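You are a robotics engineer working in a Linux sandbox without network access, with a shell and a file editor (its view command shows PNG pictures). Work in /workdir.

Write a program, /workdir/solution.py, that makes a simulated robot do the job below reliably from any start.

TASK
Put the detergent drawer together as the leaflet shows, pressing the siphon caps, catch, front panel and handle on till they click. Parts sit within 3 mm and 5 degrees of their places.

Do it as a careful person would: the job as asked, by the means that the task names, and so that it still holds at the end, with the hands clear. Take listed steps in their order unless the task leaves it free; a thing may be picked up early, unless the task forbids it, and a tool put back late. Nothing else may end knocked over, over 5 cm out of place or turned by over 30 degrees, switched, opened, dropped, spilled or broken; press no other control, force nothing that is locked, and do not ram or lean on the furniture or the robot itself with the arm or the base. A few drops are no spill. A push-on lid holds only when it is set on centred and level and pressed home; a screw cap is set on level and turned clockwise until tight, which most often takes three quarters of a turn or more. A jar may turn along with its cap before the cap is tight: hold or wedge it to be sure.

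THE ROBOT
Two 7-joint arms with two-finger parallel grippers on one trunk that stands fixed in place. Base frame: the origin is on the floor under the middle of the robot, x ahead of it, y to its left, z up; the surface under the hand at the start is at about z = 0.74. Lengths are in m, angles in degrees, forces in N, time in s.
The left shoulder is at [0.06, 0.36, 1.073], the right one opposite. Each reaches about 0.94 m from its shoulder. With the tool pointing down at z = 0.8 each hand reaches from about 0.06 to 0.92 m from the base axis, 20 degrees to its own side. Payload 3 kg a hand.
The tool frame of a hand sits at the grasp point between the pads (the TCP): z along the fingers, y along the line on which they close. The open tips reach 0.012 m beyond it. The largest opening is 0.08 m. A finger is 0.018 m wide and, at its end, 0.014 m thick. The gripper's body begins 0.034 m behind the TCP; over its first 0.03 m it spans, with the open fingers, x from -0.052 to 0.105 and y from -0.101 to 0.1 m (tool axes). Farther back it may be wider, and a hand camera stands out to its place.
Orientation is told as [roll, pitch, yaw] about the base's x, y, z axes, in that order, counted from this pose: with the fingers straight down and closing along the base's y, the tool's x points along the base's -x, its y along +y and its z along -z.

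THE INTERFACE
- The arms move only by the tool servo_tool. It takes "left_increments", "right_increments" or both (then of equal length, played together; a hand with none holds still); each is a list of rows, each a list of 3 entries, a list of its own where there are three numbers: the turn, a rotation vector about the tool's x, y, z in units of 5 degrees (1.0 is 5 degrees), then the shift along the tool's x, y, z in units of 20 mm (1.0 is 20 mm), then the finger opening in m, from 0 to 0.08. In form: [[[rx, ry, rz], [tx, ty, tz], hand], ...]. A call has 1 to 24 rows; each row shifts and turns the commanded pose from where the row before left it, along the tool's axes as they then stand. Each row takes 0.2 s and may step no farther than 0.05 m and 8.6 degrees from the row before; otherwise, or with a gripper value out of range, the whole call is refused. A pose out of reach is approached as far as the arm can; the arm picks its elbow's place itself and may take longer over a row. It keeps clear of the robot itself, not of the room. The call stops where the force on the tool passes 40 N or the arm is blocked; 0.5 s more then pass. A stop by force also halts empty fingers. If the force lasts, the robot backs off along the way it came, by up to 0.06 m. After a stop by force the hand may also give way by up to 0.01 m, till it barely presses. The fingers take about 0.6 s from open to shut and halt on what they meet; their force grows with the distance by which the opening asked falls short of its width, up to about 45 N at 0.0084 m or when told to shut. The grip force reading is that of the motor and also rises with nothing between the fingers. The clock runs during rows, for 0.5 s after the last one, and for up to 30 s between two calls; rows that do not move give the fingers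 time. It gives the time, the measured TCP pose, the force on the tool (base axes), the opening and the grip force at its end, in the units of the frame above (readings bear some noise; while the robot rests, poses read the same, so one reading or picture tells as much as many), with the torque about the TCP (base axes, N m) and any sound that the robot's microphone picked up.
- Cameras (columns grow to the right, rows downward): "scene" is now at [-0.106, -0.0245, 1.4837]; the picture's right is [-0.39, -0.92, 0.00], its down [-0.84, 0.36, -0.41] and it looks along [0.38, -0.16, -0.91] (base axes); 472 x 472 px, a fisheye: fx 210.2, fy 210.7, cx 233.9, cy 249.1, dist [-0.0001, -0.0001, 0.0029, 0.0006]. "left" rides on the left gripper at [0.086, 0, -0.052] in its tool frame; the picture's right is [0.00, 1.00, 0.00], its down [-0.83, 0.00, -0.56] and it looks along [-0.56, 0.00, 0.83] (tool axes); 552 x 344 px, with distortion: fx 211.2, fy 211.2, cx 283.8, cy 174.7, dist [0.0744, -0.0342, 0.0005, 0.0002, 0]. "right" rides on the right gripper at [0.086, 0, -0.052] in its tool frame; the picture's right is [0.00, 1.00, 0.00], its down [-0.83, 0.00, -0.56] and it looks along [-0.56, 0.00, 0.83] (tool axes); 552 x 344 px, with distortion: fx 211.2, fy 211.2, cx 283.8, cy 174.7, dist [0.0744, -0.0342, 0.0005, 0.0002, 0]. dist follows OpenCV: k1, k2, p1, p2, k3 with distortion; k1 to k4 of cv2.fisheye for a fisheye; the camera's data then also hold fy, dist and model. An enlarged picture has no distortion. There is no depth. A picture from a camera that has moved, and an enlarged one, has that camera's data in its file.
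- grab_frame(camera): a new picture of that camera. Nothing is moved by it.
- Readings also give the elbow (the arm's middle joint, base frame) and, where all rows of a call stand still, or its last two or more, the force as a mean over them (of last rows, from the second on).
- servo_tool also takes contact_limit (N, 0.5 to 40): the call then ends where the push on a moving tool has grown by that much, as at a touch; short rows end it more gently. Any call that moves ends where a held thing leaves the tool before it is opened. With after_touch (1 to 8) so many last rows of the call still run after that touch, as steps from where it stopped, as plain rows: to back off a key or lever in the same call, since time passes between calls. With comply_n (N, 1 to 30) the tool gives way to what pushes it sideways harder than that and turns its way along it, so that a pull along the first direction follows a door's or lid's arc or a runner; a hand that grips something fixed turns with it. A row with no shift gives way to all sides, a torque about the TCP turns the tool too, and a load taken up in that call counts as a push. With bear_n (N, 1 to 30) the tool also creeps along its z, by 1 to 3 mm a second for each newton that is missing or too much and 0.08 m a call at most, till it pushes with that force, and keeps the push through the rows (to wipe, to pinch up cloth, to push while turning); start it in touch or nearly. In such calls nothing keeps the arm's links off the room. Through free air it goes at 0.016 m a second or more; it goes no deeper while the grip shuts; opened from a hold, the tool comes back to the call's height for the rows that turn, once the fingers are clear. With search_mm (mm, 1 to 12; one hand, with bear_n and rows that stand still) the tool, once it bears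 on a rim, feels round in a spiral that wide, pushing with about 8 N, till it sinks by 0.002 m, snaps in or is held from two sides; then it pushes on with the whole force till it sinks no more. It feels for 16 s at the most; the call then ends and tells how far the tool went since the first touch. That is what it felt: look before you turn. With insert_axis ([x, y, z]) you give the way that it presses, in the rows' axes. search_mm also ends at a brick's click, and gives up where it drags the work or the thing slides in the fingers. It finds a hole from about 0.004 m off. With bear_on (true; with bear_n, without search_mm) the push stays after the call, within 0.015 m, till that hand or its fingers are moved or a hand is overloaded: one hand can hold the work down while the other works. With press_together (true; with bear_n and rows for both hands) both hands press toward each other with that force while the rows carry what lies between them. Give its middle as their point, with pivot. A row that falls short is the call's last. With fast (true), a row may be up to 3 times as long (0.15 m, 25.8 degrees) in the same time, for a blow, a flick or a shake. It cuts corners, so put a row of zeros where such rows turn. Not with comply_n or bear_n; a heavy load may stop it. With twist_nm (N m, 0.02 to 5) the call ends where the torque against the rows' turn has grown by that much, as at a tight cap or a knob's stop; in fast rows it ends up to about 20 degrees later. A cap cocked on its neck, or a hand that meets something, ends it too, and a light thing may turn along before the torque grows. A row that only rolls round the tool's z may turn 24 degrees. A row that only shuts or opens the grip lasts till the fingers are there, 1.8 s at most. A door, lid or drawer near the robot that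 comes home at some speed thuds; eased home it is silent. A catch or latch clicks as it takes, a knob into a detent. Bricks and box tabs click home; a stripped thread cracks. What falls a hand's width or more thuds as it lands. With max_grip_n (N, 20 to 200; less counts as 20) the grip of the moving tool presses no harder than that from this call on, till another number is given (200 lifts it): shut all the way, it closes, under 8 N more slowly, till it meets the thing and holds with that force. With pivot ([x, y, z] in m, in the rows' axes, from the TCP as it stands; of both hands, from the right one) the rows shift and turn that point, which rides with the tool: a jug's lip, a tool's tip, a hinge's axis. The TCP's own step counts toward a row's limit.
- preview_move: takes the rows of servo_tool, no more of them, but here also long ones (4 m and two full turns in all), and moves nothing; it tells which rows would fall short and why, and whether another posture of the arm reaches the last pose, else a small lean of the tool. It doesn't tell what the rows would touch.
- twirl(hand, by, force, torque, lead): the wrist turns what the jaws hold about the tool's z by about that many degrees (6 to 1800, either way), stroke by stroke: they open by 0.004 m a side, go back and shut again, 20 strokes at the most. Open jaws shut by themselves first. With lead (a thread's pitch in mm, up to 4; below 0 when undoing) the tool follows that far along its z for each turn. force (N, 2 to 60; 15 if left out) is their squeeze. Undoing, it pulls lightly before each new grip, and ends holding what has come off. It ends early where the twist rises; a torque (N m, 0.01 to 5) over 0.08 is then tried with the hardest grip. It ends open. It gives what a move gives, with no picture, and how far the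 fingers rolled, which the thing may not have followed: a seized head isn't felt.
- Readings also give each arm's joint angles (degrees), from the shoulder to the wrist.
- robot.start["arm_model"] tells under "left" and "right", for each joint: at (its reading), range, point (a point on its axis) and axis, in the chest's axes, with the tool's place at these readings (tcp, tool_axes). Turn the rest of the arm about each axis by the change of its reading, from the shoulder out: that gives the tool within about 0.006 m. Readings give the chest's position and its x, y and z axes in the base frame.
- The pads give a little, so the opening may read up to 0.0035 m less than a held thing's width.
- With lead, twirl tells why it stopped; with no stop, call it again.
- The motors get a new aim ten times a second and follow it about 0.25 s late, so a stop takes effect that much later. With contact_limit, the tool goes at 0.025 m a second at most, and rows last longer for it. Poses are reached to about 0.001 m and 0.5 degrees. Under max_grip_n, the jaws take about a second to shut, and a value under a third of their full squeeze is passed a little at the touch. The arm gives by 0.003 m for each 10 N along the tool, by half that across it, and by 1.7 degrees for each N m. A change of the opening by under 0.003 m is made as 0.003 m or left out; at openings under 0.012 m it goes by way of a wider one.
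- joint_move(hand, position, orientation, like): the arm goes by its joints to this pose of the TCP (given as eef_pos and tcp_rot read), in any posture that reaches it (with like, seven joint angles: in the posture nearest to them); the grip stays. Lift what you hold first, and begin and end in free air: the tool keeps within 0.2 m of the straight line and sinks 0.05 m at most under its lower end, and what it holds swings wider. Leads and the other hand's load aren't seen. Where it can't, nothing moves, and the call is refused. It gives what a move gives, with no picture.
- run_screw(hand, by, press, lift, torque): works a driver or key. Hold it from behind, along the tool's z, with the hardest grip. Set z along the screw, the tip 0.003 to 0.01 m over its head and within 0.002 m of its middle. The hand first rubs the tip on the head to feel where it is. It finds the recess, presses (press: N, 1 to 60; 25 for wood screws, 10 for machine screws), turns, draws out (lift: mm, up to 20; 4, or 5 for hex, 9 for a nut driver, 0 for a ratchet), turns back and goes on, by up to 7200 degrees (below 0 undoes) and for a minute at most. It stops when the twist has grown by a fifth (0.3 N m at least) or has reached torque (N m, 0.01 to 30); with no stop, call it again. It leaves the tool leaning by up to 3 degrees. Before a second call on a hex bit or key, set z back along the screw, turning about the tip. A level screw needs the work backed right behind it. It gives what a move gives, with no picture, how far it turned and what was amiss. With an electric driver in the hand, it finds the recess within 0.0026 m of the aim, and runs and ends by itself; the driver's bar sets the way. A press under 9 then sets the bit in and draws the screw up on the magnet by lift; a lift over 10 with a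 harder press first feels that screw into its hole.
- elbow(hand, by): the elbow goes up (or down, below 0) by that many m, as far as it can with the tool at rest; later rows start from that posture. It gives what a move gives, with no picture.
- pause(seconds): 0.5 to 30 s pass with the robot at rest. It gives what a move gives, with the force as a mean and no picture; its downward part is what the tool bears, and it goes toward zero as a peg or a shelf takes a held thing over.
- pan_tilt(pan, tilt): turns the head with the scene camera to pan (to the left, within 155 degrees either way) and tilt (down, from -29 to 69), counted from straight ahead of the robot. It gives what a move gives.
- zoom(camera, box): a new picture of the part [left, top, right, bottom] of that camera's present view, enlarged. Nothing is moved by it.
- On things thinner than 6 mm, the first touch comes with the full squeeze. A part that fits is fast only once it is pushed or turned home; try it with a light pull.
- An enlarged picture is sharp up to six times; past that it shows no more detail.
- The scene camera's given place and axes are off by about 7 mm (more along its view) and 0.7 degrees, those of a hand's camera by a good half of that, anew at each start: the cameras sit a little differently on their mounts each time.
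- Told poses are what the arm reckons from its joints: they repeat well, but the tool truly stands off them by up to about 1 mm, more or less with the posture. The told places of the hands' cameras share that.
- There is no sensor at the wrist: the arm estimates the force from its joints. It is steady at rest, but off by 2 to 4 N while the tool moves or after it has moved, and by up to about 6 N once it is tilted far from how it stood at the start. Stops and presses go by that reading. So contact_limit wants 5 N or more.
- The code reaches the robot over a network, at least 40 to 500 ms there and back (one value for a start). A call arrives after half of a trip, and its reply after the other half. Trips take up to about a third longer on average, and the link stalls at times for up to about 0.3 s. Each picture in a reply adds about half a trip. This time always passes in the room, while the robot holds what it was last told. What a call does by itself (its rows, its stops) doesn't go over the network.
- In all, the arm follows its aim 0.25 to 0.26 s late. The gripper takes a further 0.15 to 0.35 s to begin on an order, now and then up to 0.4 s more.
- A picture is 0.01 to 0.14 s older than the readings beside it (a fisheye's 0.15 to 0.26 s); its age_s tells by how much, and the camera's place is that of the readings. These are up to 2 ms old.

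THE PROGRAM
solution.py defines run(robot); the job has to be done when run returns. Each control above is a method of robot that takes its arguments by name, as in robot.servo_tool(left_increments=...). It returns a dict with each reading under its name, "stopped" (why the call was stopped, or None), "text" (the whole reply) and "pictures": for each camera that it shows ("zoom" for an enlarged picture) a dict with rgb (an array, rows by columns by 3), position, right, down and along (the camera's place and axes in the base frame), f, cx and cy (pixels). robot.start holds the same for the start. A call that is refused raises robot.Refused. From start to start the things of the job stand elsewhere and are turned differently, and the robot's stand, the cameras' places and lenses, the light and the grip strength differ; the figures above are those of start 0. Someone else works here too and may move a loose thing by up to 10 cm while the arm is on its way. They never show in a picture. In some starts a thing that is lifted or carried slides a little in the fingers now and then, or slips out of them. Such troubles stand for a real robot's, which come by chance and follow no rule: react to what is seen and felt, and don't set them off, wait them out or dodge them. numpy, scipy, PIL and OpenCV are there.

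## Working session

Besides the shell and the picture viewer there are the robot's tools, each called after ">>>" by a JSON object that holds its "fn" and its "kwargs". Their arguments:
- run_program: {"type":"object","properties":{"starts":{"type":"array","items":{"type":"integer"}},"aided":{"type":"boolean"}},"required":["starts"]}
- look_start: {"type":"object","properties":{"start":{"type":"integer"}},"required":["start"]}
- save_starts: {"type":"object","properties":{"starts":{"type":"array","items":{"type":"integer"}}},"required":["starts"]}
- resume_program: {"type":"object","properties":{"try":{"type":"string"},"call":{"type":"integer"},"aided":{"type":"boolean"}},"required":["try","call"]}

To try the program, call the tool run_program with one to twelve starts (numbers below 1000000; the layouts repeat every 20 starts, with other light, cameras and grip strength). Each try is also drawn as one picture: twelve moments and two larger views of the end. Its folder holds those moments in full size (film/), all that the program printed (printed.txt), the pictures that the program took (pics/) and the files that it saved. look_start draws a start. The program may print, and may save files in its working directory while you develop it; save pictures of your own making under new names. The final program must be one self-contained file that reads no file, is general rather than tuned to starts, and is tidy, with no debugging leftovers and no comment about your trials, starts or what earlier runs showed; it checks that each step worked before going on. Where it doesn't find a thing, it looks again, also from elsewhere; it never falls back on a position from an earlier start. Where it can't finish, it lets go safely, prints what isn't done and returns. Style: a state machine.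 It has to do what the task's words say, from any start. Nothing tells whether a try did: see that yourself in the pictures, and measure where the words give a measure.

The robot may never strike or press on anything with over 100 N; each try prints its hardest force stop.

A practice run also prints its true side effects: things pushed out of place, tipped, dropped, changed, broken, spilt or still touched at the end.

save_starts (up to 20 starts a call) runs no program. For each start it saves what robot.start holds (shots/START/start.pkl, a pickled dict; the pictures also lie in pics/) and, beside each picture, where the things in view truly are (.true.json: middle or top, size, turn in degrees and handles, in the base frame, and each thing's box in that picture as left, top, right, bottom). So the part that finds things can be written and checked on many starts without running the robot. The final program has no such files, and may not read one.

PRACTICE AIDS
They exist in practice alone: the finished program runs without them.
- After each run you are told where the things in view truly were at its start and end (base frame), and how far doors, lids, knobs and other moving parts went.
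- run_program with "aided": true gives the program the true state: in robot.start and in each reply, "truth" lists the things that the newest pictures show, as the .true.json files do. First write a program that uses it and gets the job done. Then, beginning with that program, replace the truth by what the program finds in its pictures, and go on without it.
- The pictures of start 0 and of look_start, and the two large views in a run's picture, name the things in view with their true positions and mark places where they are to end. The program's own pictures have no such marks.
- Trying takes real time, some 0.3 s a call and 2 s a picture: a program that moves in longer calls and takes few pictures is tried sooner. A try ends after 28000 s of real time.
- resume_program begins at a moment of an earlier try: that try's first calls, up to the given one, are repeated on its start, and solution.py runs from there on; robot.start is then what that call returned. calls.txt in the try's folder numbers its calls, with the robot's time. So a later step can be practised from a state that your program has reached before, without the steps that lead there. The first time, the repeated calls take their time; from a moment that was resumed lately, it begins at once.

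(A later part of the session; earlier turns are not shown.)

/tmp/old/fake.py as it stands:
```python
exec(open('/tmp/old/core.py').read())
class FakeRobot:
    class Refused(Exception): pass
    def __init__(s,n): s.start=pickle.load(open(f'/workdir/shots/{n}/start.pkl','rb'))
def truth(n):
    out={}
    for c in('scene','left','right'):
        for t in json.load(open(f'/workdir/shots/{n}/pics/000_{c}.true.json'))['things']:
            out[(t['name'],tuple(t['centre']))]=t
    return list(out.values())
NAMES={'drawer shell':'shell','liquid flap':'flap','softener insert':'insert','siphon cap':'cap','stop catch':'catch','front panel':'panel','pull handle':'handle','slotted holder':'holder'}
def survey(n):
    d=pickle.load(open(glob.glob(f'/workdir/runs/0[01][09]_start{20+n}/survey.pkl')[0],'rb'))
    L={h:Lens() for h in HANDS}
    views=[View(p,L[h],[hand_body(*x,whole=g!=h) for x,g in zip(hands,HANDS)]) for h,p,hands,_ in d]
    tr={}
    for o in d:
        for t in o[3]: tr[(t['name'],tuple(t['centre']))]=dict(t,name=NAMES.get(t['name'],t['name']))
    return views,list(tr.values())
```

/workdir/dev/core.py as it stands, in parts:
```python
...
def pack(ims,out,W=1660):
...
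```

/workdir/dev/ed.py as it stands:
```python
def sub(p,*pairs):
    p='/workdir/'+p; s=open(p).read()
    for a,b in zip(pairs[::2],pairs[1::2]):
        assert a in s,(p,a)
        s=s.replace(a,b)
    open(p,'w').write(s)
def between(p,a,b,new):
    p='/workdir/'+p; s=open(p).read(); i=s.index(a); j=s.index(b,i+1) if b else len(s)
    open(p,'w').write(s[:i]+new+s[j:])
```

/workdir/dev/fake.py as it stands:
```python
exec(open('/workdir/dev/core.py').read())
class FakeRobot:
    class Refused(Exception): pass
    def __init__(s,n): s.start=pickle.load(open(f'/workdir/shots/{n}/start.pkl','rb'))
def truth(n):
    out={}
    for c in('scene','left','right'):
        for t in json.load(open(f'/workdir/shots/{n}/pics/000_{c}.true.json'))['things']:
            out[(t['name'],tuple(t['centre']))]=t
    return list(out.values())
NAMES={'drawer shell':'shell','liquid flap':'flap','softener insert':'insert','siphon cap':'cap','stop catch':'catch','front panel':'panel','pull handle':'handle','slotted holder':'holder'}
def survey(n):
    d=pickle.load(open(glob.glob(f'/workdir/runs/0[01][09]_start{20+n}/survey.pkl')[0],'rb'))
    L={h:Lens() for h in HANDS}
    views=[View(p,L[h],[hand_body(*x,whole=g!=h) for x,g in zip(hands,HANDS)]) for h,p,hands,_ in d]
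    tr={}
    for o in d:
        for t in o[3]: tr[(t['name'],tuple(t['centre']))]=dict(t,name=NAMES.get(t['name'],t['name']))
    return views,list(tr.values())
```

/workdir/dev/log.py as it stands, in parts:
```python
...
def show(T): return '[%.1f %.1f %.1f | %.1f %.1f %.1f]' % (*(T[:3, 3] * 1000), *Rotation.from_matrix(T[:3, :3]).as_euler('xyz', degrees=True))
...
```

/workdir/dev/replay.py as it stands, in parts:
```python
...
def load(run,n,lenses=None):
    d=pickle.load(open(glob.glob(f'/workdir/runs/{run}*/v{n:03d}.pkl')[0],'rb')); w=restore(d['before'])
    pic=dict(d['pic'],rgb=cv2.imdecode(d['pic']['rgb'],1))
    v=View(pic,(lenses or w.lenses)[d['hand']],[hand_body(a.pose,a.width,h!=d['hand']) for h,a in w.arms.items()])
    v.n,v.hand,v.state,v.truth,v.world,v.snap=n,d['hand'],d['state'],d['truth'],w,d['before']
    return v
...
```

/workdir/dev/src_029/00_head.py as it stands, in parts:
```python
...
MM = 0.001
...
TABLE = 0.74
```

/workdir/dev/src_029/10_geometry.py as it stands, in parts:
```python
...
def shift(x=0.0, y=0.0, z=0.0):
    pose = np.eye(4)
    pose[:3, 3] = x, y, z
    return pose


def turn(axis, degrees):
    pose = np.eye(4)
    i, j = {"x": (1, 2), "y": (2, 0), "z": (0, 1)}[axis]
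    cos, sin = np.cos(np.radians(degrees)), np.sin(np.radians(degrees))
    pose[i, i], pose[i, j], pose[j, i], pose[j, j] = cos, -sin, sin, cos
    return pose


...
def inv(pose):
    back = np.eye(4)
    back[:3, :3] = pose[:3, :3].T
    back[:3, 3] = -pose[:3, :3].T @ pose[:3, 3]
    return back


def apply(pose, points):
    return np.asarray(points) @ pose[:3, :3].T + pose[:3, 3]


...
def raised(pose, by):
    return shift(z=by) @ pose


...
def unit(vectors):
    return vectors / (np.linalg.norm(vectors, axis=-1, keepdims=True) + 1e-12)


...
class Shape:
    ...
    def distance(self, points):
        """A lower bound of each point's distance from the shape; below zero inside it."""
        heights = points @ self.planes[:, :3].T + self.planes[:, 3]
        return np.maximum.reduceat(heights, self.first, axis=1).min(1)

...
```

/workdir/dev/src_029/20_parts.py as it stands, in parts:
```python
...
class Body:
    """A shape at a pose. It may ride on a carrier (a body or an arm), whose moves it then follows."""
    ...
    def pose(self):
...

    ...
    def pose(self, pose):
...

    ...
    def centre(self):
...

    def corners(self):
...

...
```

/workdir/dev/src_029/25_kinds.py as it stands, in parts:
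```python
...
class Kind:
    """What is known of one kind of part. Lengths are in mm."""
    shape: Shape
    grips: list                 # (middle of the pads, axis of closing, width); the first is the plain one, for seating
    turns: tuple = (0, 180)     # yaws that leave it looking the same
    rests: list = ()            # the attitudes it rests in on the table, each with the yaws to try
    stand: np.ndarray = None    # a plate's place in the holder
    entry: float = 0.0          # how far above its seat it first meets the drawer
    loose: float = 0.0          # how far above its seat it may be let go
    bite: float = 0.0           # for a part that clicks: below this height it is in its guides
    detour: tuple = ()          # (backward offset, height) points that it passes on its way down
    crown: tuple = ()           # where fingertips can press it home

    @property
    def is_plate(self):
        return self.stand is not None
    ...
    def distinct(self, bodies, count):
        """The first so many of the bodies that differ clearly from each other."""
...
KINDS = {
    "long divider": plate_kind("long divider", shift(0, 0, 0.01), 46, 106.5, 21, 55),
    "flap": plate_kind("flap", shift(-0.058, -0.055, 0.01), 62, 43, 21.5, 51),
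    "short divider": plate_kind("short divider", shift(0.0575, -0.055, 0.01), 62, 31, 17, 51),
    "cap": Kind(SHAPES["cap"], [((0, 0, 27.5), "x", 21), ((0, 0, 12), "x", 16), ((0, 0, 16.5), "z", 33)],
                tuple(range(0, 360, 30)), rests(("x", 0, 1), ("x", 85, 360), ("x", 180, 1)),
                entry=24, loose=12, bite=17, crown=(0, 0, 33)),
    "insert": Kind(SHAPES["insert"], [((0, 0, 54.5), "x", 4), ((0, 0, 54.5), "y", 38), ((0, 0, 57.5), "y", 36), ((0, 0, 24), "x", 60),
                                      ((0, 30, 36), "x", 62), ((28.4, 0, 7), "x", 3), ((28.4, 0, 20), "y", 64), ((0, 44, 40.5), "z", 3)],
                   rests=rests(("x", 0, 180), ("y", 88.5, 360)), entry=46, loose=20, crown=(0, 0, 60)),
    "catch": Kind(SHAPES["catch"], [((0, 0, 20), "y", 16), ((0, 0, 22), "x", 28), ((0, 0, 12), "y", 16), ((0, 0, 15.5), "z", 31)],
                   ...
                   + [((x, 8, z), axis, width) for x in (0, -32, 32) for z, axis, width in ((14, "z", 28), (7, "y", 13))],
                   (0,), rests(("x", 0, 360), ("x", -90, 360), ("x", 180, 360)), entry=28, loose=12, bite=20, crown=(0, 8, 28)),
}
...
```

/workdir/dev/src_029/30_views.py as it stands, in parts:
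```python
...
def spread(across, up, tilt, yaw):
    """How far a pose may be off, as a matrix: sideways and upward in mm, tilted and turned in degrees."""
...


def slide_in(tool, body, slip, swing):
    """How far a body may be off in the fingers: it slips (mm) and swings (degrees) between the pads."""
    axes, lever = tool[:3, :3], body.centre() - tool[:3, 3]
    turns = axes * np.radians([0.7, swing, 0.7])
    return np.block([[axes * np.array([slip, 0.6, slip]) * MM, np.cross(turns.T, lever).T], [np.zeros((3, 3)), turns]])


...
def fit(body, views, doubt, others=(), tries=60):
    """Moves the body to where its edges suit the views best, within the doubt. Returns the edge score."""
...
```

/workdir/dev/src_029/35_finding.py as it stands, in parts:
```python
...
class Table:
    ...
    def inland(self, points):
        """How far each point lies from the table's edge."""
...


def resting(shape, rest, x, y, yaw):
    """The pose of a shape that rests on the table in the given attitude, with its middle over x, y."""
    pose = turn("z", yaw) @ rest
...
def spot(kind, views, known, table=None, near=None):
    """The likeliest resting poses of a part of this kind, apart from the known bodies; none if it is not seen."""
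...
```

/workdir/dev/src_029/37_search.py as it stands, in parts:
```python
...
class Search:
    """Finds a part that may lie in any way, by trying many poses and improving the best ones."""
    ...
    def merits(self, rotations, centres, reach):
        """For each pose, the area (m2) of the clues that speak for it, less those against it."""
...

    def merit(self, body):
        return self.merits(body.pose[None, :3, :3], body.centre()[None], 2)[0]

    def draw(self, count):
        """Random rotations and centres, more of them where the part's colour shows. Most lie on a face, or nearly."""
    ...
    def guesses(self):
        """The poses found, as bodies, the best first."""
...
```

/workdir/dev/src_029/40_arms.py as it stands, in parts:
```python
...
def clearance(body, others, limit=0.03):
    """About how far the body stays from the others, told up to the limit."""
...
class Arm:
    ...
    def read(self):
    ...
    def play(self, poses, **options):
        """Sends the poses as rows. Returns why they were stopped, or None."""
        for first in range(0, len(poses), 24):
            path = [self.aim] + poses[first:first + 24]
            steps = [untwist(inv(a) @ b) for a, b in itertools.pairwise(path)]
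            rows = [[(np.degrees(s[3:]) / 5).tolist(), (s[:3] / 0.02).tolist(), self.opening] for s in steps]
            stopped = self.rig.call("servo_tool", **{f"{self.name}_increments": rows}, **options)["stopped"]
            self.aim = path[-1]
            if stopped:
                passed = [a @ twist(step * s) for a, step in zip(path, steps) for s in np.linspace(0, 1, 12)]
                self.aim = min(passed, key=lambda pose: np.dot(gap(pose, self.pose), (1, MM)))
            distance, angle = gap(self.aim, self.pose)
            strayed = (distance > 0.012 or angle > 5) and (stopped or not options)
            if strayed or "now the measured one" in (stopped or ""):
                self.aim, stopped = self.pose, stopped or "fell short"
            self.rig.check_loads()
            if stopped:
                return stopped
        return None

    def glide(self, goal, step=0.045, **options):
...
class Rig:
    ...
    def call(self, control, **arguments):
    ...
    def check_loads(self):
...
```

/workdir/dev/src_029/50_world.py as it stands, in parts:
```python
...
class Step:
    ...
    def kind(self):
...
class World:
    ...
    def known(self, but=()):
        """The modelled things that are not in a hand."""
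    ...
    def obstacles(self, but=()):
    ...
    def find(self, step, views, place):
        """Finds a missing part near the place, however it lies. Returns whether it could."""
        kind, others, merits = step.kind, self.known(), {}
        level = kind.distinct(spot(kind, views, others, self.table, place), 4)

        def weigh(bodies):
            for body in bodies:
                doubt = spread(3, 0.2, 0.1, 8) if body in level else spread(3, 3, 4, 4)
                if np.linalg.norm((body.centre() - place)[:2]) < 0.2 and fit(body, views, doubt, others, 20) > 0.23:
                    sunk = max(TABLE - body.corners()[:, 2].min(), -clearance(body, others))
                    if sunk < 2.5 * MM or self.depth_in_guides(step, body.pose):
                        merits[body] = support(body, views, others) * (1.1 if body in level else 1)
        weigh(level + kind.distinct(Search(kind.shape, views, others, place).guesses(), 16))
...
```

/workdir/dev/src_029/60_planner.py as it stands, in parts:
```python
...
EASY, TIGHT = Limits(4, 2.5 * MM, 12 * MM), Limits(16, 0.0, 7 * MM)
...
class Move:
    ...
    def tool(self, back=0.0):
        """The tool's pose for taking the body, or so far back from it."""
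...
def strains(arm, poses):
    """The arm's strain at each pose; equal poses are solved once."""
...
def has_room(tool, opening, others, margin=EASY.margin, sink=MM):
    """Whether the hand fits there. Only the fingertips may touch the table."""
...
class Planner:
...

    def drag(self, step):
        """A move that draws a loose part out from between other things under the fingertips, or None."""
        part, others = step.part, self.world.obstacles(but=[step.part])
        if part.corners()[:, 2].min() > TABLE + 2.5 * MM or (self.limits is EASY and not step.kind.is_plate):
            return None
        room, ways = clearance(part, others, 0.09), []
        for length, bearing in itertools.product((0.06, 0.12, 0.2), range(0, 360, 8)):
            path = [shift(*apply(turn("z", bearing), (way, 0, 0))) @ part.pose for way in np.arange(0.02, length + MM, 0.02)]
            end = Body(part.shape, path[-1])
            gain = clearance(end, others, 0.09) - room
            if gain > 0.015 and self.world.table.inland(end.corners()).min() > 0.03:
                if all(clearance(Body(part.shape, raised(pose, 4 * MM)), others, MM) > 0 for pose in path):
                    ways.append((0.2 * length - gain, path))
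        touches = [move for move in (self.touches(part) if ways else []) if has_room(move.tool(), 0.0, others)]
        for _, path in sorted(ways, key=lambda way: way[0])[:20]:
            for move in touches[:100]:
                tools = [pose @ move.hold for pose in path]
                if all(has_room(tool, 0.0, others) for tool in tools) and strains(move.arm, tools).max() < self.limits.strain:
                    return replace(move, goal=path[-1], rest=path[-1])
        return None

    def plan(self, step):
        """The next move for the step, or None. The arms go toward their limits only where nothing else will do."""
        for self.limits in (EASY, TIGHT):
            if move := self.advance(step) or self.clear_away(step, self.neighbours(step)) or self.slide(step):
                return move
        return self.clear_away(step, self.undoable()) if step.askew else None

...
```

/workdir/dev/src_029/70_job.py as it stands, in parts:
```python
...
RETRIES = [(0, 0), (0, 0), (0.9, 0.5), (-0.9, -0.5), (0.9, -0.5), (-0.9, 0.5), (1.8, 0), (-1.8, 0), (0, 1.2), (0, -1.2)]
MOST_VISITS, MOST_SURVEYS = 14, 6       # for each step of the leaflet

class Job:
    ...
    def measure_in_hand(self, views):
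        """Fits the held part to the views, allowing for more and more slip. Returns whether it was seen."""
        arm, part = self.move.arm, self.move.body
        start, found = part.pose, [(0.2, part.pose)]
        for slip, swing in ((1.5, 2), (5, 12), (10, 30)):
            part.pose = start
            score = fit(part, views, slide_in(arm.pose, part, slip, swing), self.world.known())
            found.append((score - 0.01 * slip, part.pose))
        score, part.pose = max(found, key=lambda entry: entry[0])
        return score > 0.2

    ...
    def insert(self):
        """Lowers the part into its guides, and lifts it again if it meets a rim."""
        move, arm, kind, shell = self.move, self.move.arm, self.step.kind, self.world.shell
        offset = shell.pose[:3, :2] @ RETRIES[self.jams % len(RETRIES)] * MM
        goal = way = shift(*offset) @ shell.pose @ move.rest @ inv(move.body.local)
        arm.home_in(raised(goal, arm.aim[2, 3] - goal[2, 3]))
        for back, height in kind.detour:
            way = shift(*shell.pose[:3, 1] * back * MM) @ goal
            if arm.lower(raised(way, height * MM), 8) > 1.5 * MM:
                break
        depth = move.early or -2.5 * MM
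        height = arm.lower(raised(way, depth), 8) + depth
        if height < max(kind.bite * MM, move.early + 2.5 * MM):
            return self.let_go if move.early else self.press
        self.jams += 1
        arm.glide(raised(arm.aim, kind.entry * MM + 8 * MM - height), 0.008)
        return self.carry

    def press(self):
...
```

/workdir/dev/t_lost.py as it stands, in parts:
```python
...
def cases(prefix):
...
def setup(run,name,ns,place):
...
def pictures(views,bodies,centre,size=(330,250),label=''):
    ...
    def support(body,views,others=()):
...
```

```bash
cd /workdir && cat dev/lost.sh dev/t_lost3.py; head -c 1500 dev/t_lost2.py
```

```text
#!/bin/bash
# usage: lost.sh RUNPREFIX [indices]  -> /tmp/lost.txt
cd /workdir; export OMP_NUM_THREADS=1 OPENBLAS_NUM_THREADS=1
python3 dev/t_lost2.py "$@" 0/2 > /tmp/a0.txt 2>/tmp/e0.txt & python3 dev/t_lost2.py "$@" 1/2 > /tmp/a1.txt 2>/tmp/e1.txt; wait
sort -n /tmp/a0.txt /tmp/a1.txt > /tmp/lost.txt; tail -n 4 /tmp/e0.txt
"""usage: t_lost3.py RUNPREFIX index...  lists the search's candidates"""
exec(open('/workdir/dev/t_lost.py').read().split('if __name__')[0])
for i,(run,name,ns,place,tr) in enumerate(cases(sys.argv[1])):
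    if str(i) not in sys.argv[2:]: continue
    w,step,views=setup(run,name,ns,place); others=w.known(); t=time.time(); S=Search(step.kind.shape,views,others,place); G=step.kind.distinct(S.guesses(),8)
    T=min(tr,key=lambda T:np.linalg.norm((np.array(T[0])-place)[:2])); print(i,name,T,'%.0fs'%(time.time()-t))
    for b in G:
        m0=S.merit(b); s=fit(b,views,spread(3,3,4,4),others,20)
        print('   off %3.0f tilt %3.0f m0 %5.0f m %5.0f fit %.2f sup %4.0f clr %.1f'%(np.linalg.norm(b.centre()-T[0])*1e3,np.degrees(np.arccos(b.pose[2,2])),m0*1e6,S.merit(b)*1e6,s,support(b,views,others)*1e3,clearance(b,others)*1e3))
"""usage: t_lost2.py RUNPREFIX [index...]  one line per logged find: ok / WRONG / none"""
import sys

exec(open('/workdir/dev/t_lost.py').read().split('if __name__')[0])
args=[a for a in sys.argv[2:] if a!='-v']; part=[a for a in args if '/' in a]; args=[a for a in args if '/' not in a]
for i,(run,name,ns,place,tr) in enumerate(cases(sys.argv[1])):
    if args and str(i) not in args: continue
    if part and i%int(part[0].split('/')[1])!=int(part[0].split('/')[0]): continue
    w,step,views=setup(run,name,ns,place); t=time.time(); ok=w.find(step,views,place)
    near=min([np.linalg.norm((np.array(T[0])-place)[:2]) for T in tr],default=9)
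    if ok:
        c=step.part.centre(); T=min(tr,key=lambda t:np.linalg.norm(c-t[0])) if tr else None; off=np.linalg.norm(c-T[0])*1e3 if T else -1
        tilt=np.degrees(np.arccos(step.part.pose[2,2]))
        print(i,run[-2:],name,'ok' if off<7 and T and abs(tilt-T[2])<12 else 'WRONG','off %.0f tilt %.0f/%s'%(off,tilt,T and T[2]),'askew' if step.askew else 'seat' if step.part.carrier else 'level',getattr(w,'note',''),'%.0fs'%(time.time()-t),flush=True)
    else: print(i,run[-2:],name,'none (truth %.0f mm from place)'%(near*1e3),getattr(w,'note',''),'%.0fs'%(time.time()-t),flush=True)
```

```bash
cd /workdir && head -30 dev/t_lost.py; time dev/lost.sh 030; cat /tmp/lost.txt
```

```text
"""usage: t_lost.py RUNPREFIX [index...]  replays logged finds"""
exec(open('/workdir/dev/replay.py').read())
import ast
def cases(prefix):
    for f in sorted(glob.glob('/workdir/runs/'+prefix+'*/log.txt')):
        for l in open(f):
            m=re.match(r'    find (.*?) (\[[\d, ]*\]) \[(.*?)\] (.*) truth (.*)',l)
            if m: yield f.split('/')[-2],m[1],ast.literal_eval(m[2]),np.array([float(x) for x in m[3].split()])*MM,ast.literal_eval(m[5])
def setup(run,name,ns,place):
    views=[load(run,n) for n in ns]; w=views[-1].world; n=int(re.search(r'start(\d+)',run)[1])%20
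    for v in views: v.lens=w.lenses[v.hand]
    w.table=t=Table.__new__(Table); t.chart=Chart([]); t.to_edge=np.load(f'/workdir/dev/worlds/edge{n}.npy'); t.clutter=[]
    step=[s for s in w.steps if s.name==name and s.part is None and not s.done][0]
    w.confirm(views,place)
    return w,step,views
def pictures(views,bodies,centre,size=(330,250),label=''):
    out=[]
    for v in views:
        px,d=v.project(centre[None]); im=cv2.getRectSubPix(overlay(v,bodies,1.5),size,tuple(map(float,px[0]*1.5))); cv2.putText(im,label,(3,12),0,0.45,(255,255,0),1); out.append(im); label=''
    return out
if __name__=='__main__':
    ims=[]; _support=support; verbose='-v' in sys.argv; args=[a for a in sys.argv[2:] if a!='-v']
    def support(body,views,others=()):
        r=_support(body,views,others)
        if verbose: print('     %6.0f %.2f clr %.1f'%(r*1e3,edge_score(body,views,others)[0],clearance(body,others)*1e3),show(body.pose),(body.centre()*1e3).round())
        return r
    for i,(run,name,ns,place,tr) in enumerate(cases(sys.argv[1])):
        if args and str(i) not in args: continue
        w,step,views=setup(run,name,ns,place); t=time.time(); ok=w.find(step,views,place)
        if ok:
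0 40 cap ok off 1 tilt 85/85 level  10s
1 40 cap ok off 3 tilt 92/85 askew  10s
2 41 cap ok off 1 tilt 0/0 level  10s
3 41 cap ok off 2 tilt 0/0 seat  11s
4 41 insert ok off 2 tilt 8/8 askew  12s
5 41 catch ok off 0 tilt 0/0 level  12s
6 41 handle ok off 1 tilt 51/49 askew  11s
7 41 handle ok off 0 tilt 180/180 level  12s
8 42 cap ok off 1 tilt 85/85 level  11s
9 42 cap ok off 1 tilt 0/0 level  10s
10 42 cap ok off 1 tilt 85/84 level  10s
11 42 catch ok off 3 tilt 94/90 askew  8s
12 42 handle ok off 2 tilt 90/90 askew  12s
13 42 handle ok off 2 tilt 90/90 level  11s
14 43 cap ok off 1 tilt 85/85 level  9s
15 43 cap ok off 0 tilt 85/84 level  9s
16 43 insert ok off 1 tilt 90/90 askew  11s
17 43 handle ok off 1 tilt 63/63 askew  15s
18 44 cap ok off 2 tilt 85/85 level  10s
19 44 cap ok off 1 tilt 85/85 level  10s
20 44 cap ok off 1 tilt 85/85 level  10s
21 44 cap ok off 1 tilt 0/0 level  10s
22 44 insert none (truth 131 mm from place)  10s
23 44 insert ok off 1 tilt 149/149 askew  12s
24 44 insert ok off 1 tilt 149/149 askew  12s
25 44 catch ok off 1 tilt 0/0 level  11s
26 45 long divider ok off 1 tilt 90/90 askew  12s
27 45 cap ok off 1 tilt 85/85 level  10s
28 45 insert ok off 1 tilt 0/0 level  12s
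29 45 insert ok off 1 tilt 149/149 askew  12s
30 45 insert ok off 1 tilt 91/90 askew  12s
31 45 insert ok off 1 tilt 0/0 level  11s
32 45 handle ok off 1 tilt 90/90 level  10s
33 45 handle ok off 1 tilt 90/90 level  10s
34 46 flap ok off 1 tilt 0/0 askew  11s
35 46 cap ok off 1 tilt 85/85 level  9s
36 46 cap ok off 1 tilt 85/85 level  10s
37 46 handle ok off 1 tilt 1/1 askew  15s
38 47 cap ok off 0 tilt 85/85 level  9s
39 47 cap ok off 1 tilt 85/85 level  9s
40 47 cap ok off 1 tilt 85/85 level  9s
41 47 insert ok off 1 tilt 0/0 level  12s
42 47 catch ok off 1 tilt 90/90 level  11s
43 47 handle WRONG off 14 tilt 57/49 askew  11s
44 47 handle ok off 0 tilt 49/49 askew  10s
45 47 handle WRONG off 11 tilt 99/49 askew  10s
46 47 handle WRONG off 13 tilt 96/49 askew  10s
47 47 handle WRONG off 10 tilt 98/49 askew  11s
48 47 handle ok off 0 tilt 49/49 askew  11s
real	4m28.672s
user	8m45.396s
sys	0m3.765s
```

```bash
cd /workdir && cat > /tmp/t.py <<'E'
exec(open('/workdir/dev/t_lost.py').read().split('if __name__')[0])
ims=[]
for i,(run,name,ns,place,tr) in enumerate(cases('030')):
    if i not in (43,45,46,47): continue
    w,step,views=setup(run,name,ns,place); others=w.known(); T=tr[0]; k=step.kind
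    b=Body(k.shape,resting(k.shape,turn('x',49),*T[0][:2],T[1])); s=fit(b,views,spread(3,0.2,0.1,8),others,20)
    print(i,'true',s,support(b,views,others),(b.centre()*1e3).round(),T)
    S=Search(k.shape,views,others,place); print('   merit true %.0f'%(S.merit(b)*1e6))
    G=k.distinct(S.guesses(),16)
    for g in G[:8]:
        m0=S.merit(g); s=fit(g,views,spread(3,3,4,4),others,20)
        print('   off %3.0f tilt %3.0f m0 %5.0f m %5.0f fit %.2f sup %4.0f'%(np.linalg.norm(g.centre()-T[0])*1e3,np.degrees(np.arccos(g.pose[2,2])),m0*1e6,S.merit(g)*1e6,s,support(g,views,others)*1e3))
    ims+=pictures(views,[b],b.centre(),(300,220),str(i))
pack(ims,'/tmp/o.png',1200)
E
python3 /tmp/t.py
```

```text
43 true 0.5068066803041616 0.8505899658997218 [ 706. -252.  748.] ([0.706, -0.252, 0.748], -83.0, 49)
   merit true 19808
   off  14 tilt  57 m0 20401 m 18515 fit 0.37 sup  582
   off  11 tilt  96 m0 20075 m 19350 fit 0.29 sup  280
   off   3 tilt  56 m0 19668 m 11887 fit 0.51 sup  841
45 true 0.49285249389824715 0.8276450302193024 [ 683. -298.  748.] ([0.683, -0.298, 0.748], -88.0, 49)
   merit true 21286
   off  11 tilt  99 m0 23227 m 22151 fit 0.37 sup  605
46 true 0.47015493948813536 0.7416586089394872 [ 628. -317.  748.] ([0.628, -0.317, 0.748], -88.0, 49)
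   merit true 19737
   off  13 tilt  96 m0 20723 m 19344 fit 0.38 sup  610
47 true 0.48789789680923035 0.8114739212576483 [ 632. -319.  748.] ([0.631, -0.319, 0.748], -93.0, 49)
   merit true 20909
   off  10 tilt  98 m0 23229 m 21554 fit 0.33 sup  497
```

View /tmp/o.png

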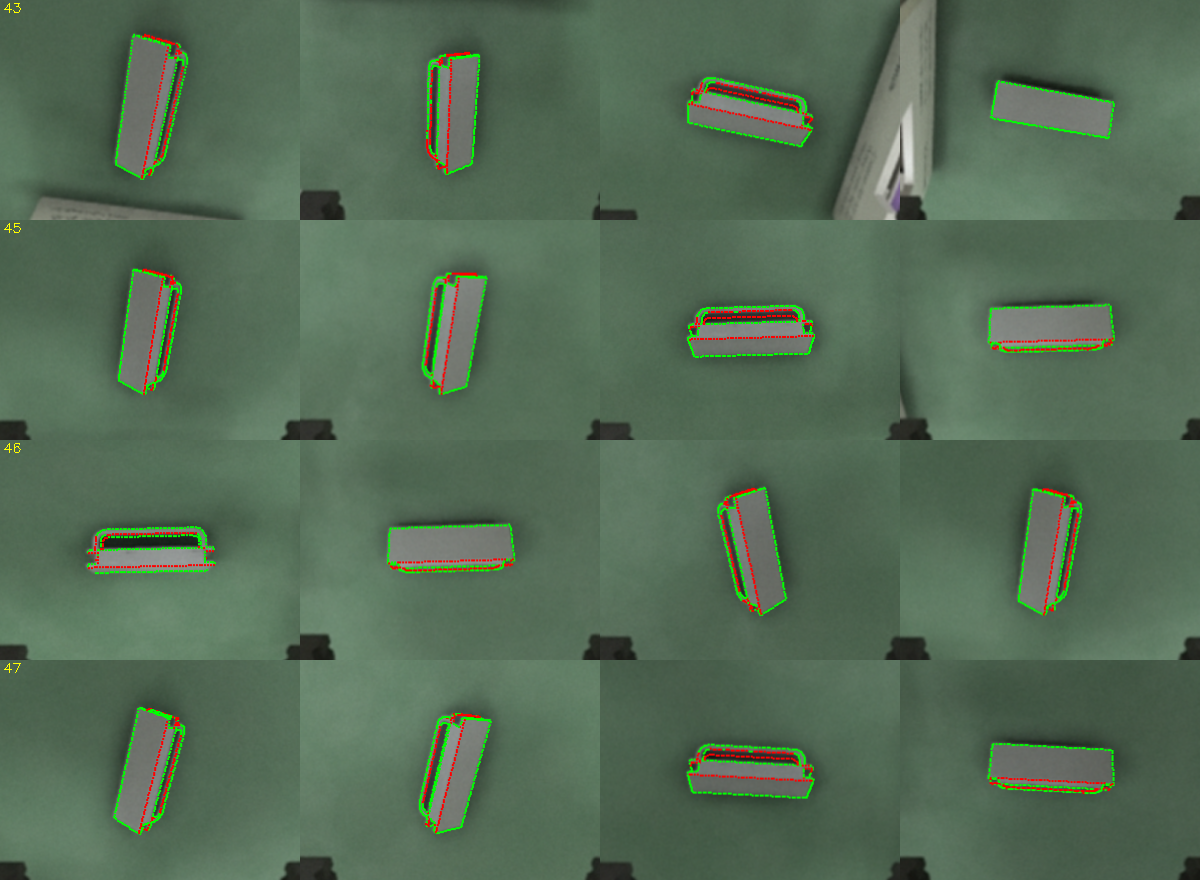

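```bash
cd /workdir && cat > /tmp/t.py <<'E'
exec(open('/workdir/dev/core.py').read())
from scipy.spatial import Delaunay
rng=np.random.default_rng(0)
for name,k in KINDS.items():
    s=k.shape; P=rng.uniform(s.low,s.high,(200000,3)); com=P[s.distance(P)<0].mean(0)
    h=ConvexHull(s.corners); seen=[]
    for eq in np.unique(h.equations.round(4),axis=0):
        n=eq[:3]; on=s.corners[np.abs(s.corners@n+eq[3])<2e-4]
        a=unit(np.cross(n,(0.3,0.5,0.8))); b=np.cross(n,a); 
        try: hh=ConvexHull(np.c_[on@a,on@b])
        except Exception: continue
        m=-(hh.equations[:,:2]@(com@a,com@b)+hh.equations[:,2]).max(); height=-(com@n+eq[3])
        if m>0: seen.append((np.degrees(np.arctan2(m,height)),np.degrees(np.arccos(-n[2])),(-n).round(2)))
    print(name,com*1e3)
    for t in sorted(seen,key=lambda t:-t[0])[:(3 if name=='cap' else 12)]:
        if t[0]>4: print('    margin %.0f deg tilt %.1f up'%t[:2],t[2])
E
python3 /tmp/t.py
```

```text
long divider [ 0.14 -0.   24.27]
    margin 37 deg tilt 90.0 up [-0.  1. -0.]
    margin 37 deg tilt 90.0 up [-0. -1. -0.]
    margin 15 deg tilt 0.0 up [0. 0. 1.]
flap [ 0.06  0.   27.11]
    margin 87 deg tilt 90.0 up [-0. -1. -0.]
    margin 87 deg tilt 90.0 up [-0.  1.  0.]
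short divider [ 0.05  0.   27.39]
    margin 87 deg tilt 90.0 up [-0. -1. -0.]
    margin 87 deg tilt 90.0 up [-0.  1.  0.]
cap [ 0.01 -0.02 17.65]
    margin 34 deg tilt 180.0 up [-0.  0. -1.]
    margin 24 deg tilt 0.0 up [-0. -0.  1.]
    margin 6 deg tilt 85.1 up [-0.33  0.94  0.09]
insert [ 0.06  0.1  32.1 ]
    margin 43 deg tilt 0.0 up [0. 0. 1.]
    margin 28 deg tilt 148.2 up [-0.53  0.   -0.85]
    margin 28 deg tilt 148.2 up [ 0.53 -0.   -0.85]
    margin 19 deg tilt 88.5 up [-1.    0.    0.03]
    margin 19 deg tilt 88.5 up [ 1.   -0.    0.03]
    margin 18 deg tilt 62.9 up [ 0.   -0.89  0.46]
    margin 18 deg tilt 62.9 up [-0.    0.89  0.46]
catch [-0.03 -0.   15.  ]
    margin 56 deg tilt 90.0 up [ 0.  1. -0.]
    margin 56 deg tilt 90.0 up [-0. -1. -0.]
    margin 30 deg tilt 90.0 up [ 1. -0. -0.]
    margin 30 deg tilt 90.0 up [-1. -0. -0.]
    margin 28 deg tilt 0.0 up [-0. -0.  1.]
    margin 7 deg tilt 153.4 up [-0.   -0.45 -0.89]
    margin 7 deg tilt 153.4 up [-0.    0.45 -0.89]
    margin 5 deg tilt 146.3 up [ 0.55 -0.   -0.83]
    margin 5 deg tilt 146.3 up [-0.55 -0.   -0.83]
panel [ 0.12  0.77 33.  ]
    margin 83 deg tilt 90.0 up [-0.  1.  0.]
    margin 52 deg tilt 90.0 up [-0. -1. -0.]
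    margin 7 deg tilt 0.0 up [-0. -0.  1.]
handle [-0.08  6.02 16.04]
    margin 55 deg tilt 90.0 up [ 0. -1.  0.]
    margin 33 deg tilt 48.4 up [0.   0.75 0.66]
    margin 21 deg tilt 180.0 up [-0. -0. -1.]
    margin 16 deg tilt 0.0 up [-0. -0.  1.]
    margin 6 deg tilt 90.0 up [1. 0. 0.]
    margin 6 deg tilt 90.0 up [-1. -0. -0.]
```

```bash
cd /workdir && cat dev/ed.py dev/t_case.py dev/t_why.py; cat > /tmp/t.py <<'E'
exec(open('/workdir/dev/replay.py').read())
def slide_in(tool, body, slip, swing, cant=0.7):
    axes, lever = tool[:3, :3], body.centre() - tool[:3, 3]
    turns = axes * np.radians([cant, swing, 0.7])
    return np.block([[axes * np.array([slip, cant, slip]) * MM, np.cross(turns.T, lever).T], [np.zeros((3, 3)), turns]])
run='030_start143'
for ns,h in (((75,),'right'),((75,76),'right'),((78,79),'left'),((81,82),'left')):
    vs=[load(run,n) for n in ns]; w=vs[-1].world; p=w.steps[8].part; a=w.arms[h]; st=p.pose; print(ns)
    for slip,swing,roll in ((1.5,2,0),(5,12,0),(3,5,-24),(3,5,-12),(3,5,12),(3,5,24)):
        p.pose=a.pose@turn('x',roll)@inv(a.pose)@st
        s=fit(p,vs,slide_in(a.pose,p,slip,swing,4 if roll else 0.7),w.known())
        print('  ',roll,'%.2f'%s,'sup %.2f'%support(p,vs,w.known()),show(inv(st)@p.pose),'tilt %.0f'%np.degrees(np.arccos(p.pose[2,2])))
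E
python3 /tmp/t.py
```

```text
def sub(p,*pairs):
    p='/workdir/'+p; s=open(p).read()
    for a,b in zip(pairs[::2],pairs[1::2]):
        assert a in s,(p,a)
        s=s.replace(a,b)
    open(p,'w').write(s)
def between(p,a,b,new):
    p='/workdir/'+p; s=open(p).read(); i=s.index(a); j=s.index(b,i+1) if b else len(s)
    open(p,'w').write(s[:i]+new+s[j:])
"""usage: t_case.py RUN:SNAP:STEPINDEX ...  plans from logged snapshots"""
exec(open('/workdir/dev/replay.py').read())
def describe(m,w):
    if m is None: return 'NO PLAN'
    if m.body is w.shell: return 'slide'
    if not m.width: return 'drag %s %s'%(m.arm.name,((m.goal-m.body.pose)[:2,3]*1e3).round())
    s="%s %s w%.0f lean %.0f ease %.0f hold %s"%([x.name for x in w.steps if x.part is m.body][0],m.arm.name[0],m.width*1e3,lean_of(m.tool()),gap(m.ease,np.eye(4))[1],show(m.hold))
    if m.then: return s+' HAND %.0f/%.0f at %s -> %s %s'%(lean_of(m.goal@m.hold),lean_of(m.goal@m.then.hold),(m.goal[:3,3]*100).round(),show(m.then.hold),'seat early %.0f'%(m.then.early*1e3) if m.then.goal is None else 'down')
    return s+(' seat early %.0f'%(m.early*1e3) if m.goal is None else ' down '+show(m.rest))
if __name__=='__main__':
  for a in sys.argv[1:]:
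    run,snap,idx=a.split(':'); w,P=offline(run,snap); s=w.steps[int(idx)]; t=time.time()
    if s.askew and (np.abs(apply(inv(w.shell.pose),s.part.centre()))<w.shell.shape.high)[:2].all(): s.part.ride(w.shell)
    m=P.plan(s); print(a,s.name,describe(m,w),'easy' if P.limits is EASY else 'TIGHT','%.0fs'%(time.time()-t),flush=True)
"""usage: t_why.py RUN:SNAP:IDX  lists the holds with the least collision"""
exec(open('/workdir/dev/replay.py').read())
run,snap,idx=sys.argv[1].split(':'); w,P=offline(run,snap); s=w.steps[int(idx)]; b=s.part
print('in shell',show(inv(w.shell.pose)@b.pose),'in holder',show(inv(w.holder.pose)@b.pose))
names={w.shell:'shell',w.holder:'holder',**{x.part:x.name for x in w.steps if x.part}}
out=[]
for hold,ease,width,span,cost in holds(s.kind,b.pose,False):
    tool=b.pose@hold@ease; op=min(OPEN,span+TIGHT.slack); r={}
    for whole in (False,True):
        hand=hand_body(tool,op,whole)
        for o in w.obstacles():
            c=clearance(hand,[o],3*MM)
            if c<0.5*MM: r[names.get(o,'x')+'FW'[whole]]=round(c*1e3,1)
    r['table']=round((hand.corners()[:,2].min()-TABLE)*1e3,1)
    out.append((-min(r.values()),'w%.0f lean %.0f ease %.0f %s %s'%(width*1e3,lean_of(tool),gap(ease,np.eye(4))[1],show(hold),r)+' strain %s'%[round(float(strains_with_hover(a,[tool])[0]),1) for a in P.rig.arms]))
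print(len(out))
for o in sorted(out)[:int(sys.argv[2]) if len(sys.argv)>2 else 8]: print(o[1].replace('np.float64',''))
(75,)
   0 0.67 sup 0.09 [-0.5 -0.6 1.2 | -0.08 -0.11 0.19] tilt 42
   0 0.63 sup 0.08 [-0.3 -1.2 1.2 | -0.14 -0.16 2.02] tilt 42
   -24 0.33 sup 0.07 [-2.3 -3.8 3.8 | -12.70 -2.74 -7.28] tilt 30
   -12 0.66 sup 0.09 [-0.4 -1.6 1.7 | -2.37 -0.15 1.21] tilt 40
   12 0.58 sup 0.07 [-0.9 -1.3 0.3 | 3.67 0.94 -2.83] tilt 45
   24 0.56 sup 0.07 [-1.1 0.2 -0.2 | 6.85 1.21 -2.89] tilt 48
(75, 76)
   0 0.50 sup 0.23 [1.8 3.5 -0.6 | 1.09 0.18 0.49] tilt 43
   0 0.51 sup 0.23 [1.9 3.6 -0.6 | 1.18 0.16 0.41] tilt 43
   -24 0.40 sup 0.19 [2.4 -5.1 3.3 | -18.10 -5.96 0.00] tilt 29
   -12 0.39 sup 0.20 [1.9 -4.9 3.6 | -17.66 -5.32 0.02] tilt 29
   12 0.42 sup 0.15 [-1.9 4.4 -0.4 | 3.21 1.73 0.33] tilt 44
   24 0.33 sup 0.11 [-1.6 6.0 -0.6 | 7.74 0.82 1.27] tilt 49
(78, 79)
   0 0.30 sup 0.11 [0.7 -0.2 2.5 | 0.87 0.08 0.31] tilt 1
   0 0.31 sup 0.11 [0.6 -0.2 2.6 | 0.90 0.36 0.33] tilt 1
   -24 0.25 sup 0.05 [-2.6 4.8 2.9 | 16.43 3.85 -4.73] tilt 17
   -12 0.31 sup 0.12 [1.0 0.8 3.2 | 3.79 -0.54 0.02] tilt 4
   12 0.45 sup 0.29 [1.1 -6.7 4.8 | -16.77 -0.50 1.58] tilt 17
   24 0.46 sup 0.29 [0.7 -6.8 4.8 | -16.90 -0.38 1.20] tilt 17
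(81, 82)
   0 0.36 sup 0.14 [-0.4 0.6 -0.2 | 0.15 0.15 0.07] tilt 0
   0 0.36 sup 0.14 [-0.3 0.6 -0.3 | 0.14 0.08 0.07] tilt 0
   -24 0.29 sup 0.06 [0.4 5.5 5.3 | 14.60 -5.49 -2.65] tilt 16
   -12 0.39 sup 0.13 [0.1 1.8 1.2 | 3.22 -1.83 -0.17] tilt 4
   12 0.45 sup 0.25 [-0.2 -6.0 2.7 | -18.17 -0.16 1.49] tilt 18
   24 0.45 sup 0.25 [-0.2 -5.9 2.8 | -18.24 -0.17 1.60] tilt 18
```

```bash
cd /workdir && cp -r src dev/src_030 && cat > /tmp/e.py <<'E'
exec(open('/workdir/dev/ed.py').read())
sub('src/25_kinds.py',
'''    stand: np.ndarray = None    # a plate's place in the holder
''','''    falls: list = ()            # further such attitudes, which only a fall brings about
    stand: np.ndarray = None    # a plate's place in the holder
''',
'''[((0, 0, 54.5), "x", 4), ((0, 0, 54.5), "y", 38), ((0, 0, 57.5), "y", 36), ((0, 0, 24), "x", 60),
                                      ((0, 30, 36), "x", 62), ((28.4, 0, 7), "x", 3), ((28.4, 0, 20), "y", 64), ((0, 44, 40.5), "z", 3)],
                   rests=rests(("x", 0, 180), ("y", 88.5, 360)), entry=46''',
'''[((0, 0, 54.5), "x", 4), ((0, 0, 24), "x", 60), ((0, 30, 36), "x", 62), ((28.4, 0, 7), "x", 3),
                                      ((28.4, 0, 20), "y", 64), ((0, 44, 40.5), "z", 3)],
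                   rests=rests(("x", 0, 180), ("y", 88.5, 360)), falls=rests(("y", 148.2, 360), ("x", 62.9, 360)),
                   entry=46''',
'''(0,), rests(("x", 0, 360), ("x", -90, 360), ("x", 180, 360)), entry=28''',
'''(0,), rests(("x", 0, 360), ("x", -90, 360), ("x", 180, 360)), rests(("x", 48.4, 360)),
                   entry=28''')
sub('src/30_views.py',
'''def slide_in(tool, body, slip, swing):
    """How far a body may be off in the fingers: it slips (mm) and swings (degrees) between the pads."""
    axes, lever = tool[:3, :3], body.centre() - tool[:3, 3]
    turns = axes * np.radians([0.7, swing, 0.7])
    return np.block([[axes * np.array([slip, 0.6, slip]) * MM,''',
'''def slide_in(tool, body, slip, swing, cant=0.7):
    """How far a body may be off in the fingers: it slips (mm), swings and cants (degrees) between the pads."""
    axes, lever = tool[:3, :3], body.centre() - tool[:3, 3]
    turns = axes * np.radians([cant, swing, 0.7])
    return np.block([[axes * np.array([slip, 0.85 * cant, slip]) * MM,''')
sub('src/50_world.py',
'''        level = kind.distinct(spot(kind, views, others, self.table, place), 4)
''','''        level = kind.distinct(spot(replace(kind, rests=[*kind.rests, *kind.falls]), views, others, self.table, place), 6)
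''')
sub('src/37_search.py','''    def merit(self, body):
        return self.merits(body.pose[None, :3, :3], body.centre()[None], 2)[0]

''','')
sub('src/40_arms.py',
'''            self.rig.check_loads()
            if stopped:
''','''            if "left the tool" in (stopped or ""):
                self.rig.call("pause", seconds=1.0)
            self.rig.check_loads()
            if stopped:
''')
sub('src/70_job.py',
'''        for slip, swing in ((1.5, 2), (5, 12), (10, 30)):
            part.pose = start
            score = fit(part, views, slide_in(arm.pose, part, slip, swing), self.world.known())
            found.append((score - 0.01 * slip, part.pose))
''','''        for slip, swing, cant in ((1.5, 2, 0), (5, 12, 0), (10, 30, 0), (3, 5, -16), (3, 5, 16)):
            part.pose = arm.pose @ turn("x", cant) @ inv(arm.pose) @ start
            score = fit(part, views, slide_in(arm.pose, part, slip, swing, 0.7 + abs(cant) / 4), self.world.known())
            found.append((score - 0.01 * slip - 0.003 * abs(cant), part.pose))
''',
'''MOST_VISITS, MOST_SURVEYS = 14, 6 ''','''MOST_VISITS, MOST_SURVEYS = 30, 6 ''',
'''        arm.glide(raised(arm.aim, kind.entry * MM + 8 * MM - height), 0.008)
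        return self.carry
''','''        arm.glide(raised(arm.aim, kind.entry * MM + 8 * MM - height), 0.008)
        return self.carry if self.jams < len(RETRIES) else self.put_down
''')
E
python3 /tmp/e.py && ls runs/030_start145/s*search* runs/030_start145/s*set_down* runs/030_start143/s*search* runs/030_start144/s*search* | tr '\n' ' '; python3 dev/t_case.py 030_start145:s262_set:5 030_start145:s284_search:5 030_start143:s22*_search:5 030_start145:s246_search:5 2>&1 | tail
```

```text
runs/030_start143/s108_search.pkl runs/030_start143/s169_search.pkl runs/030_start143/s229_search.pkl runs/030_start143/s351_search.pkl runs/030_start144/s112_search.pkl runs/030_start144/s131_search.pkl runs/030_start144/s149_search.pkl runs/030_start144/s210_search.pkl runs/030_start144/s255_search.pkl runs/030_start144/s276_search.pkl runs/030_start144/s296_search.pkl runs/030_start144/s329_search.pkl runs/030_start145/s042_search.pkl runs/030_start145/s143_search.pkl runs/030_start145/s159_set_down.pkl runs/030_start145/s223_search.pkl runs/030_start145/s247_search.pkl runs/030_start145/s264_set_down.pkl runs/030_start145/s283_search.pkl runs/030_start145/s297_set_down.pkl runs/030_start145/s316_search.pkl runs/030_start145/s376_set_down.pkl runs/030_start145/s454_search.pkl runs/030_start145/s475_search.pkl Traceback (most recent call last):
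  File "/workdir/dev/t_case.py", line 12, in <module>
    run,snap,idx=a.split(':'); w,P=offline(run,snap); s=w.steps[int(idx)]; t=time.time()
                                   ~~~~~~~^^^^^^^^^^
  File "<string>", line 22, in offline
IndexError: list index out of range
```

```bash
cd /workdir && python3 dev/t_case.py 030_start145:s264_set:5 030_start145:s283_search:5 030_start143:s229_search:5 030_start145:s247_search:5 030_start144:s276_search:5 2>&1 | tail
```

```text
030_start145:s264_set:5 insert insert r w64 lean 44 ease 0 hold [30.9 -0.0 22.5 | 180.00 45.00 0.00] down [670.0 -360.0 740.0 | 0.00 0.00 -60.00] easy 0s
030_start145:s283_search:5 insert insert r w64 lean 46 ease 0 hold [30.9 0.0 22.5 | 180.00 45.00 0.00] down [670.0 -360.0 740.0 | 0.00 0.00 -60.00] easy 0s
030_start143:s229_search:5 insert insert r w64 lean 45 ease 0 hold [-30.9 0.0 22.5 | -180.00 45.00 -180.00] down [580.0 -540.0 740.0 | 0.00 0.00 60.00] easy 0s
030_start145:s247_search:5 insert insert r w64 lean 29 ease 0 hold [31.4 0.0 18.2 | 0.00 -60.00 -0.00] down [655.0 -386.0 770.0 | 0.00 -88.50 -120.00] easy 0s
030_start144:s276_search:5 insert insert r w64 lean 1 ease 0 hold [30.1 -0.0 17.0 | 0.00 30.00 180.00] down [655.0 -326.0 770.0 | 0.00 -88.50 -60.00] easy 0s
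```

```bash
cd /workdir && cat > /tmp/e.py <<'E'
exec(open('/workdir/dev/ed.py').read())
between('src/60_planner.py','    def drag(self, step):','    def plan(self, step):',
'''    def drag(self, step):
        """A move that draws a loose part away from other things under the fingertips, or None."""
        part, others = step.part, self.world.obstacles(but=[step.part])
        floor, lengths, lift = (6.5 * MM, (0.015, 0.03, 0.05), 0.03) if part.carrier else (2.5 * MM, (0.06, 0.12, 0.2), 0.0)
        if part.corners()[:, 2].min() > TABLE + floor or (self.limits is EASY and not step.kind.is_plate):
            return None

        def room(pose, by, limit):
            return clearance(Body(part.shape, raised(pose, by)), others, limit)
        now, ways = room(part.pose, lift, 0.09), []
        for length, bearing in itertools.product(lengths, range(0, 360, 8)):
            path = [shift(*apply(turn("z", bearing), (way, 0, 0))) @ part.pose for way in np.arange(length, MM, -lengths[0] / 3)]
            gain = room(path[0], lift, 0.09) - now
            if gain > lengths[0] / 4 and self.world.table.inland(apply(path[0], part.shape.corners)).min() > 0.03:
                if all(room(pose, 4 * MM, MM) > 0 for pose in path):
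                    ways.append((0.2 * length - gain, path))
        touches = [move for move in (self.touches(part) if ways else []) if has_room(move.tool(), 0.0, others, MM)]
        for _, path in sorted(ways, key=lambda way: way[0])[:20]:
            for move in touches[:100]:
                tools = [pose @ move.hold for pose in path]
                if all(has_room(tool, 0.0, others, MM) for tool in tools) and strains(move.arm, tools).max() < self.limits.strain:
                    return replace(move, goal=path[0], rest=path[0])
        return None

''')
E
python3 /tmp/e.py && python3 dev/t_case.py 030_start140:s183_search:4 019_start83:s044_search:0; python3 dev/t_why.py 030_start140:s183_search:4 4
```

```text
030_start140:s183_search:4 cap drag left [10. 11.] TIGHT 26s
019_start83:s044_search:0 long divider NO PLAN TIGHT 7s
in shell [74.3 -92.4 16.1 | -98.26 73.78 89.68] in holder [384.3 -62.9 16.2 | -98.38 73.76 79.19]
724
w16 lean 28 ease 18 [-10.5 -0.4 11.2 | -0.00 -82.50 150.00] {'shellF': (-1.2), 'capF': (-0.3), 'shellW': (-1.2), 'capW': (-0.3), 'table': (3.2)} strain [0.0, 14.8]
w16 lean 28 ease 18 [-10.5 -0.4 11.2 | 0.00 82.50 -30.00] {'shellF': (-1.2), 'capF': (-0.3), 'shellW': (-1.2), 'capW': (-0.3), 'table': (3.2)} strain [0.0, 14.8]
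w16 lean 28 ease 18 [-10.4 -0.4 11.7 | 150.00 -90.00 0.00] {'shellF': (-1.3), 'capF': (-0.3), 'shellW': (-1.3), 'capW': (-0.3), 'table': (3.2)} strain [0.0, inf]
w16 lean 28 ease 18 [-10.4 -0.4 11.7 | 30.00 90.00 0.00] {'shellF': (-1.3), 'capF': (-0.3), 'shellW': (-1.3), 'capW': (-0.3), 'table': (3.2)} strain [0.0, 13.3]<sys>:0: UserWarning: Gimbal lock detected. Setting third angle to zero since it is not possible to uniquely determine all angles.
```

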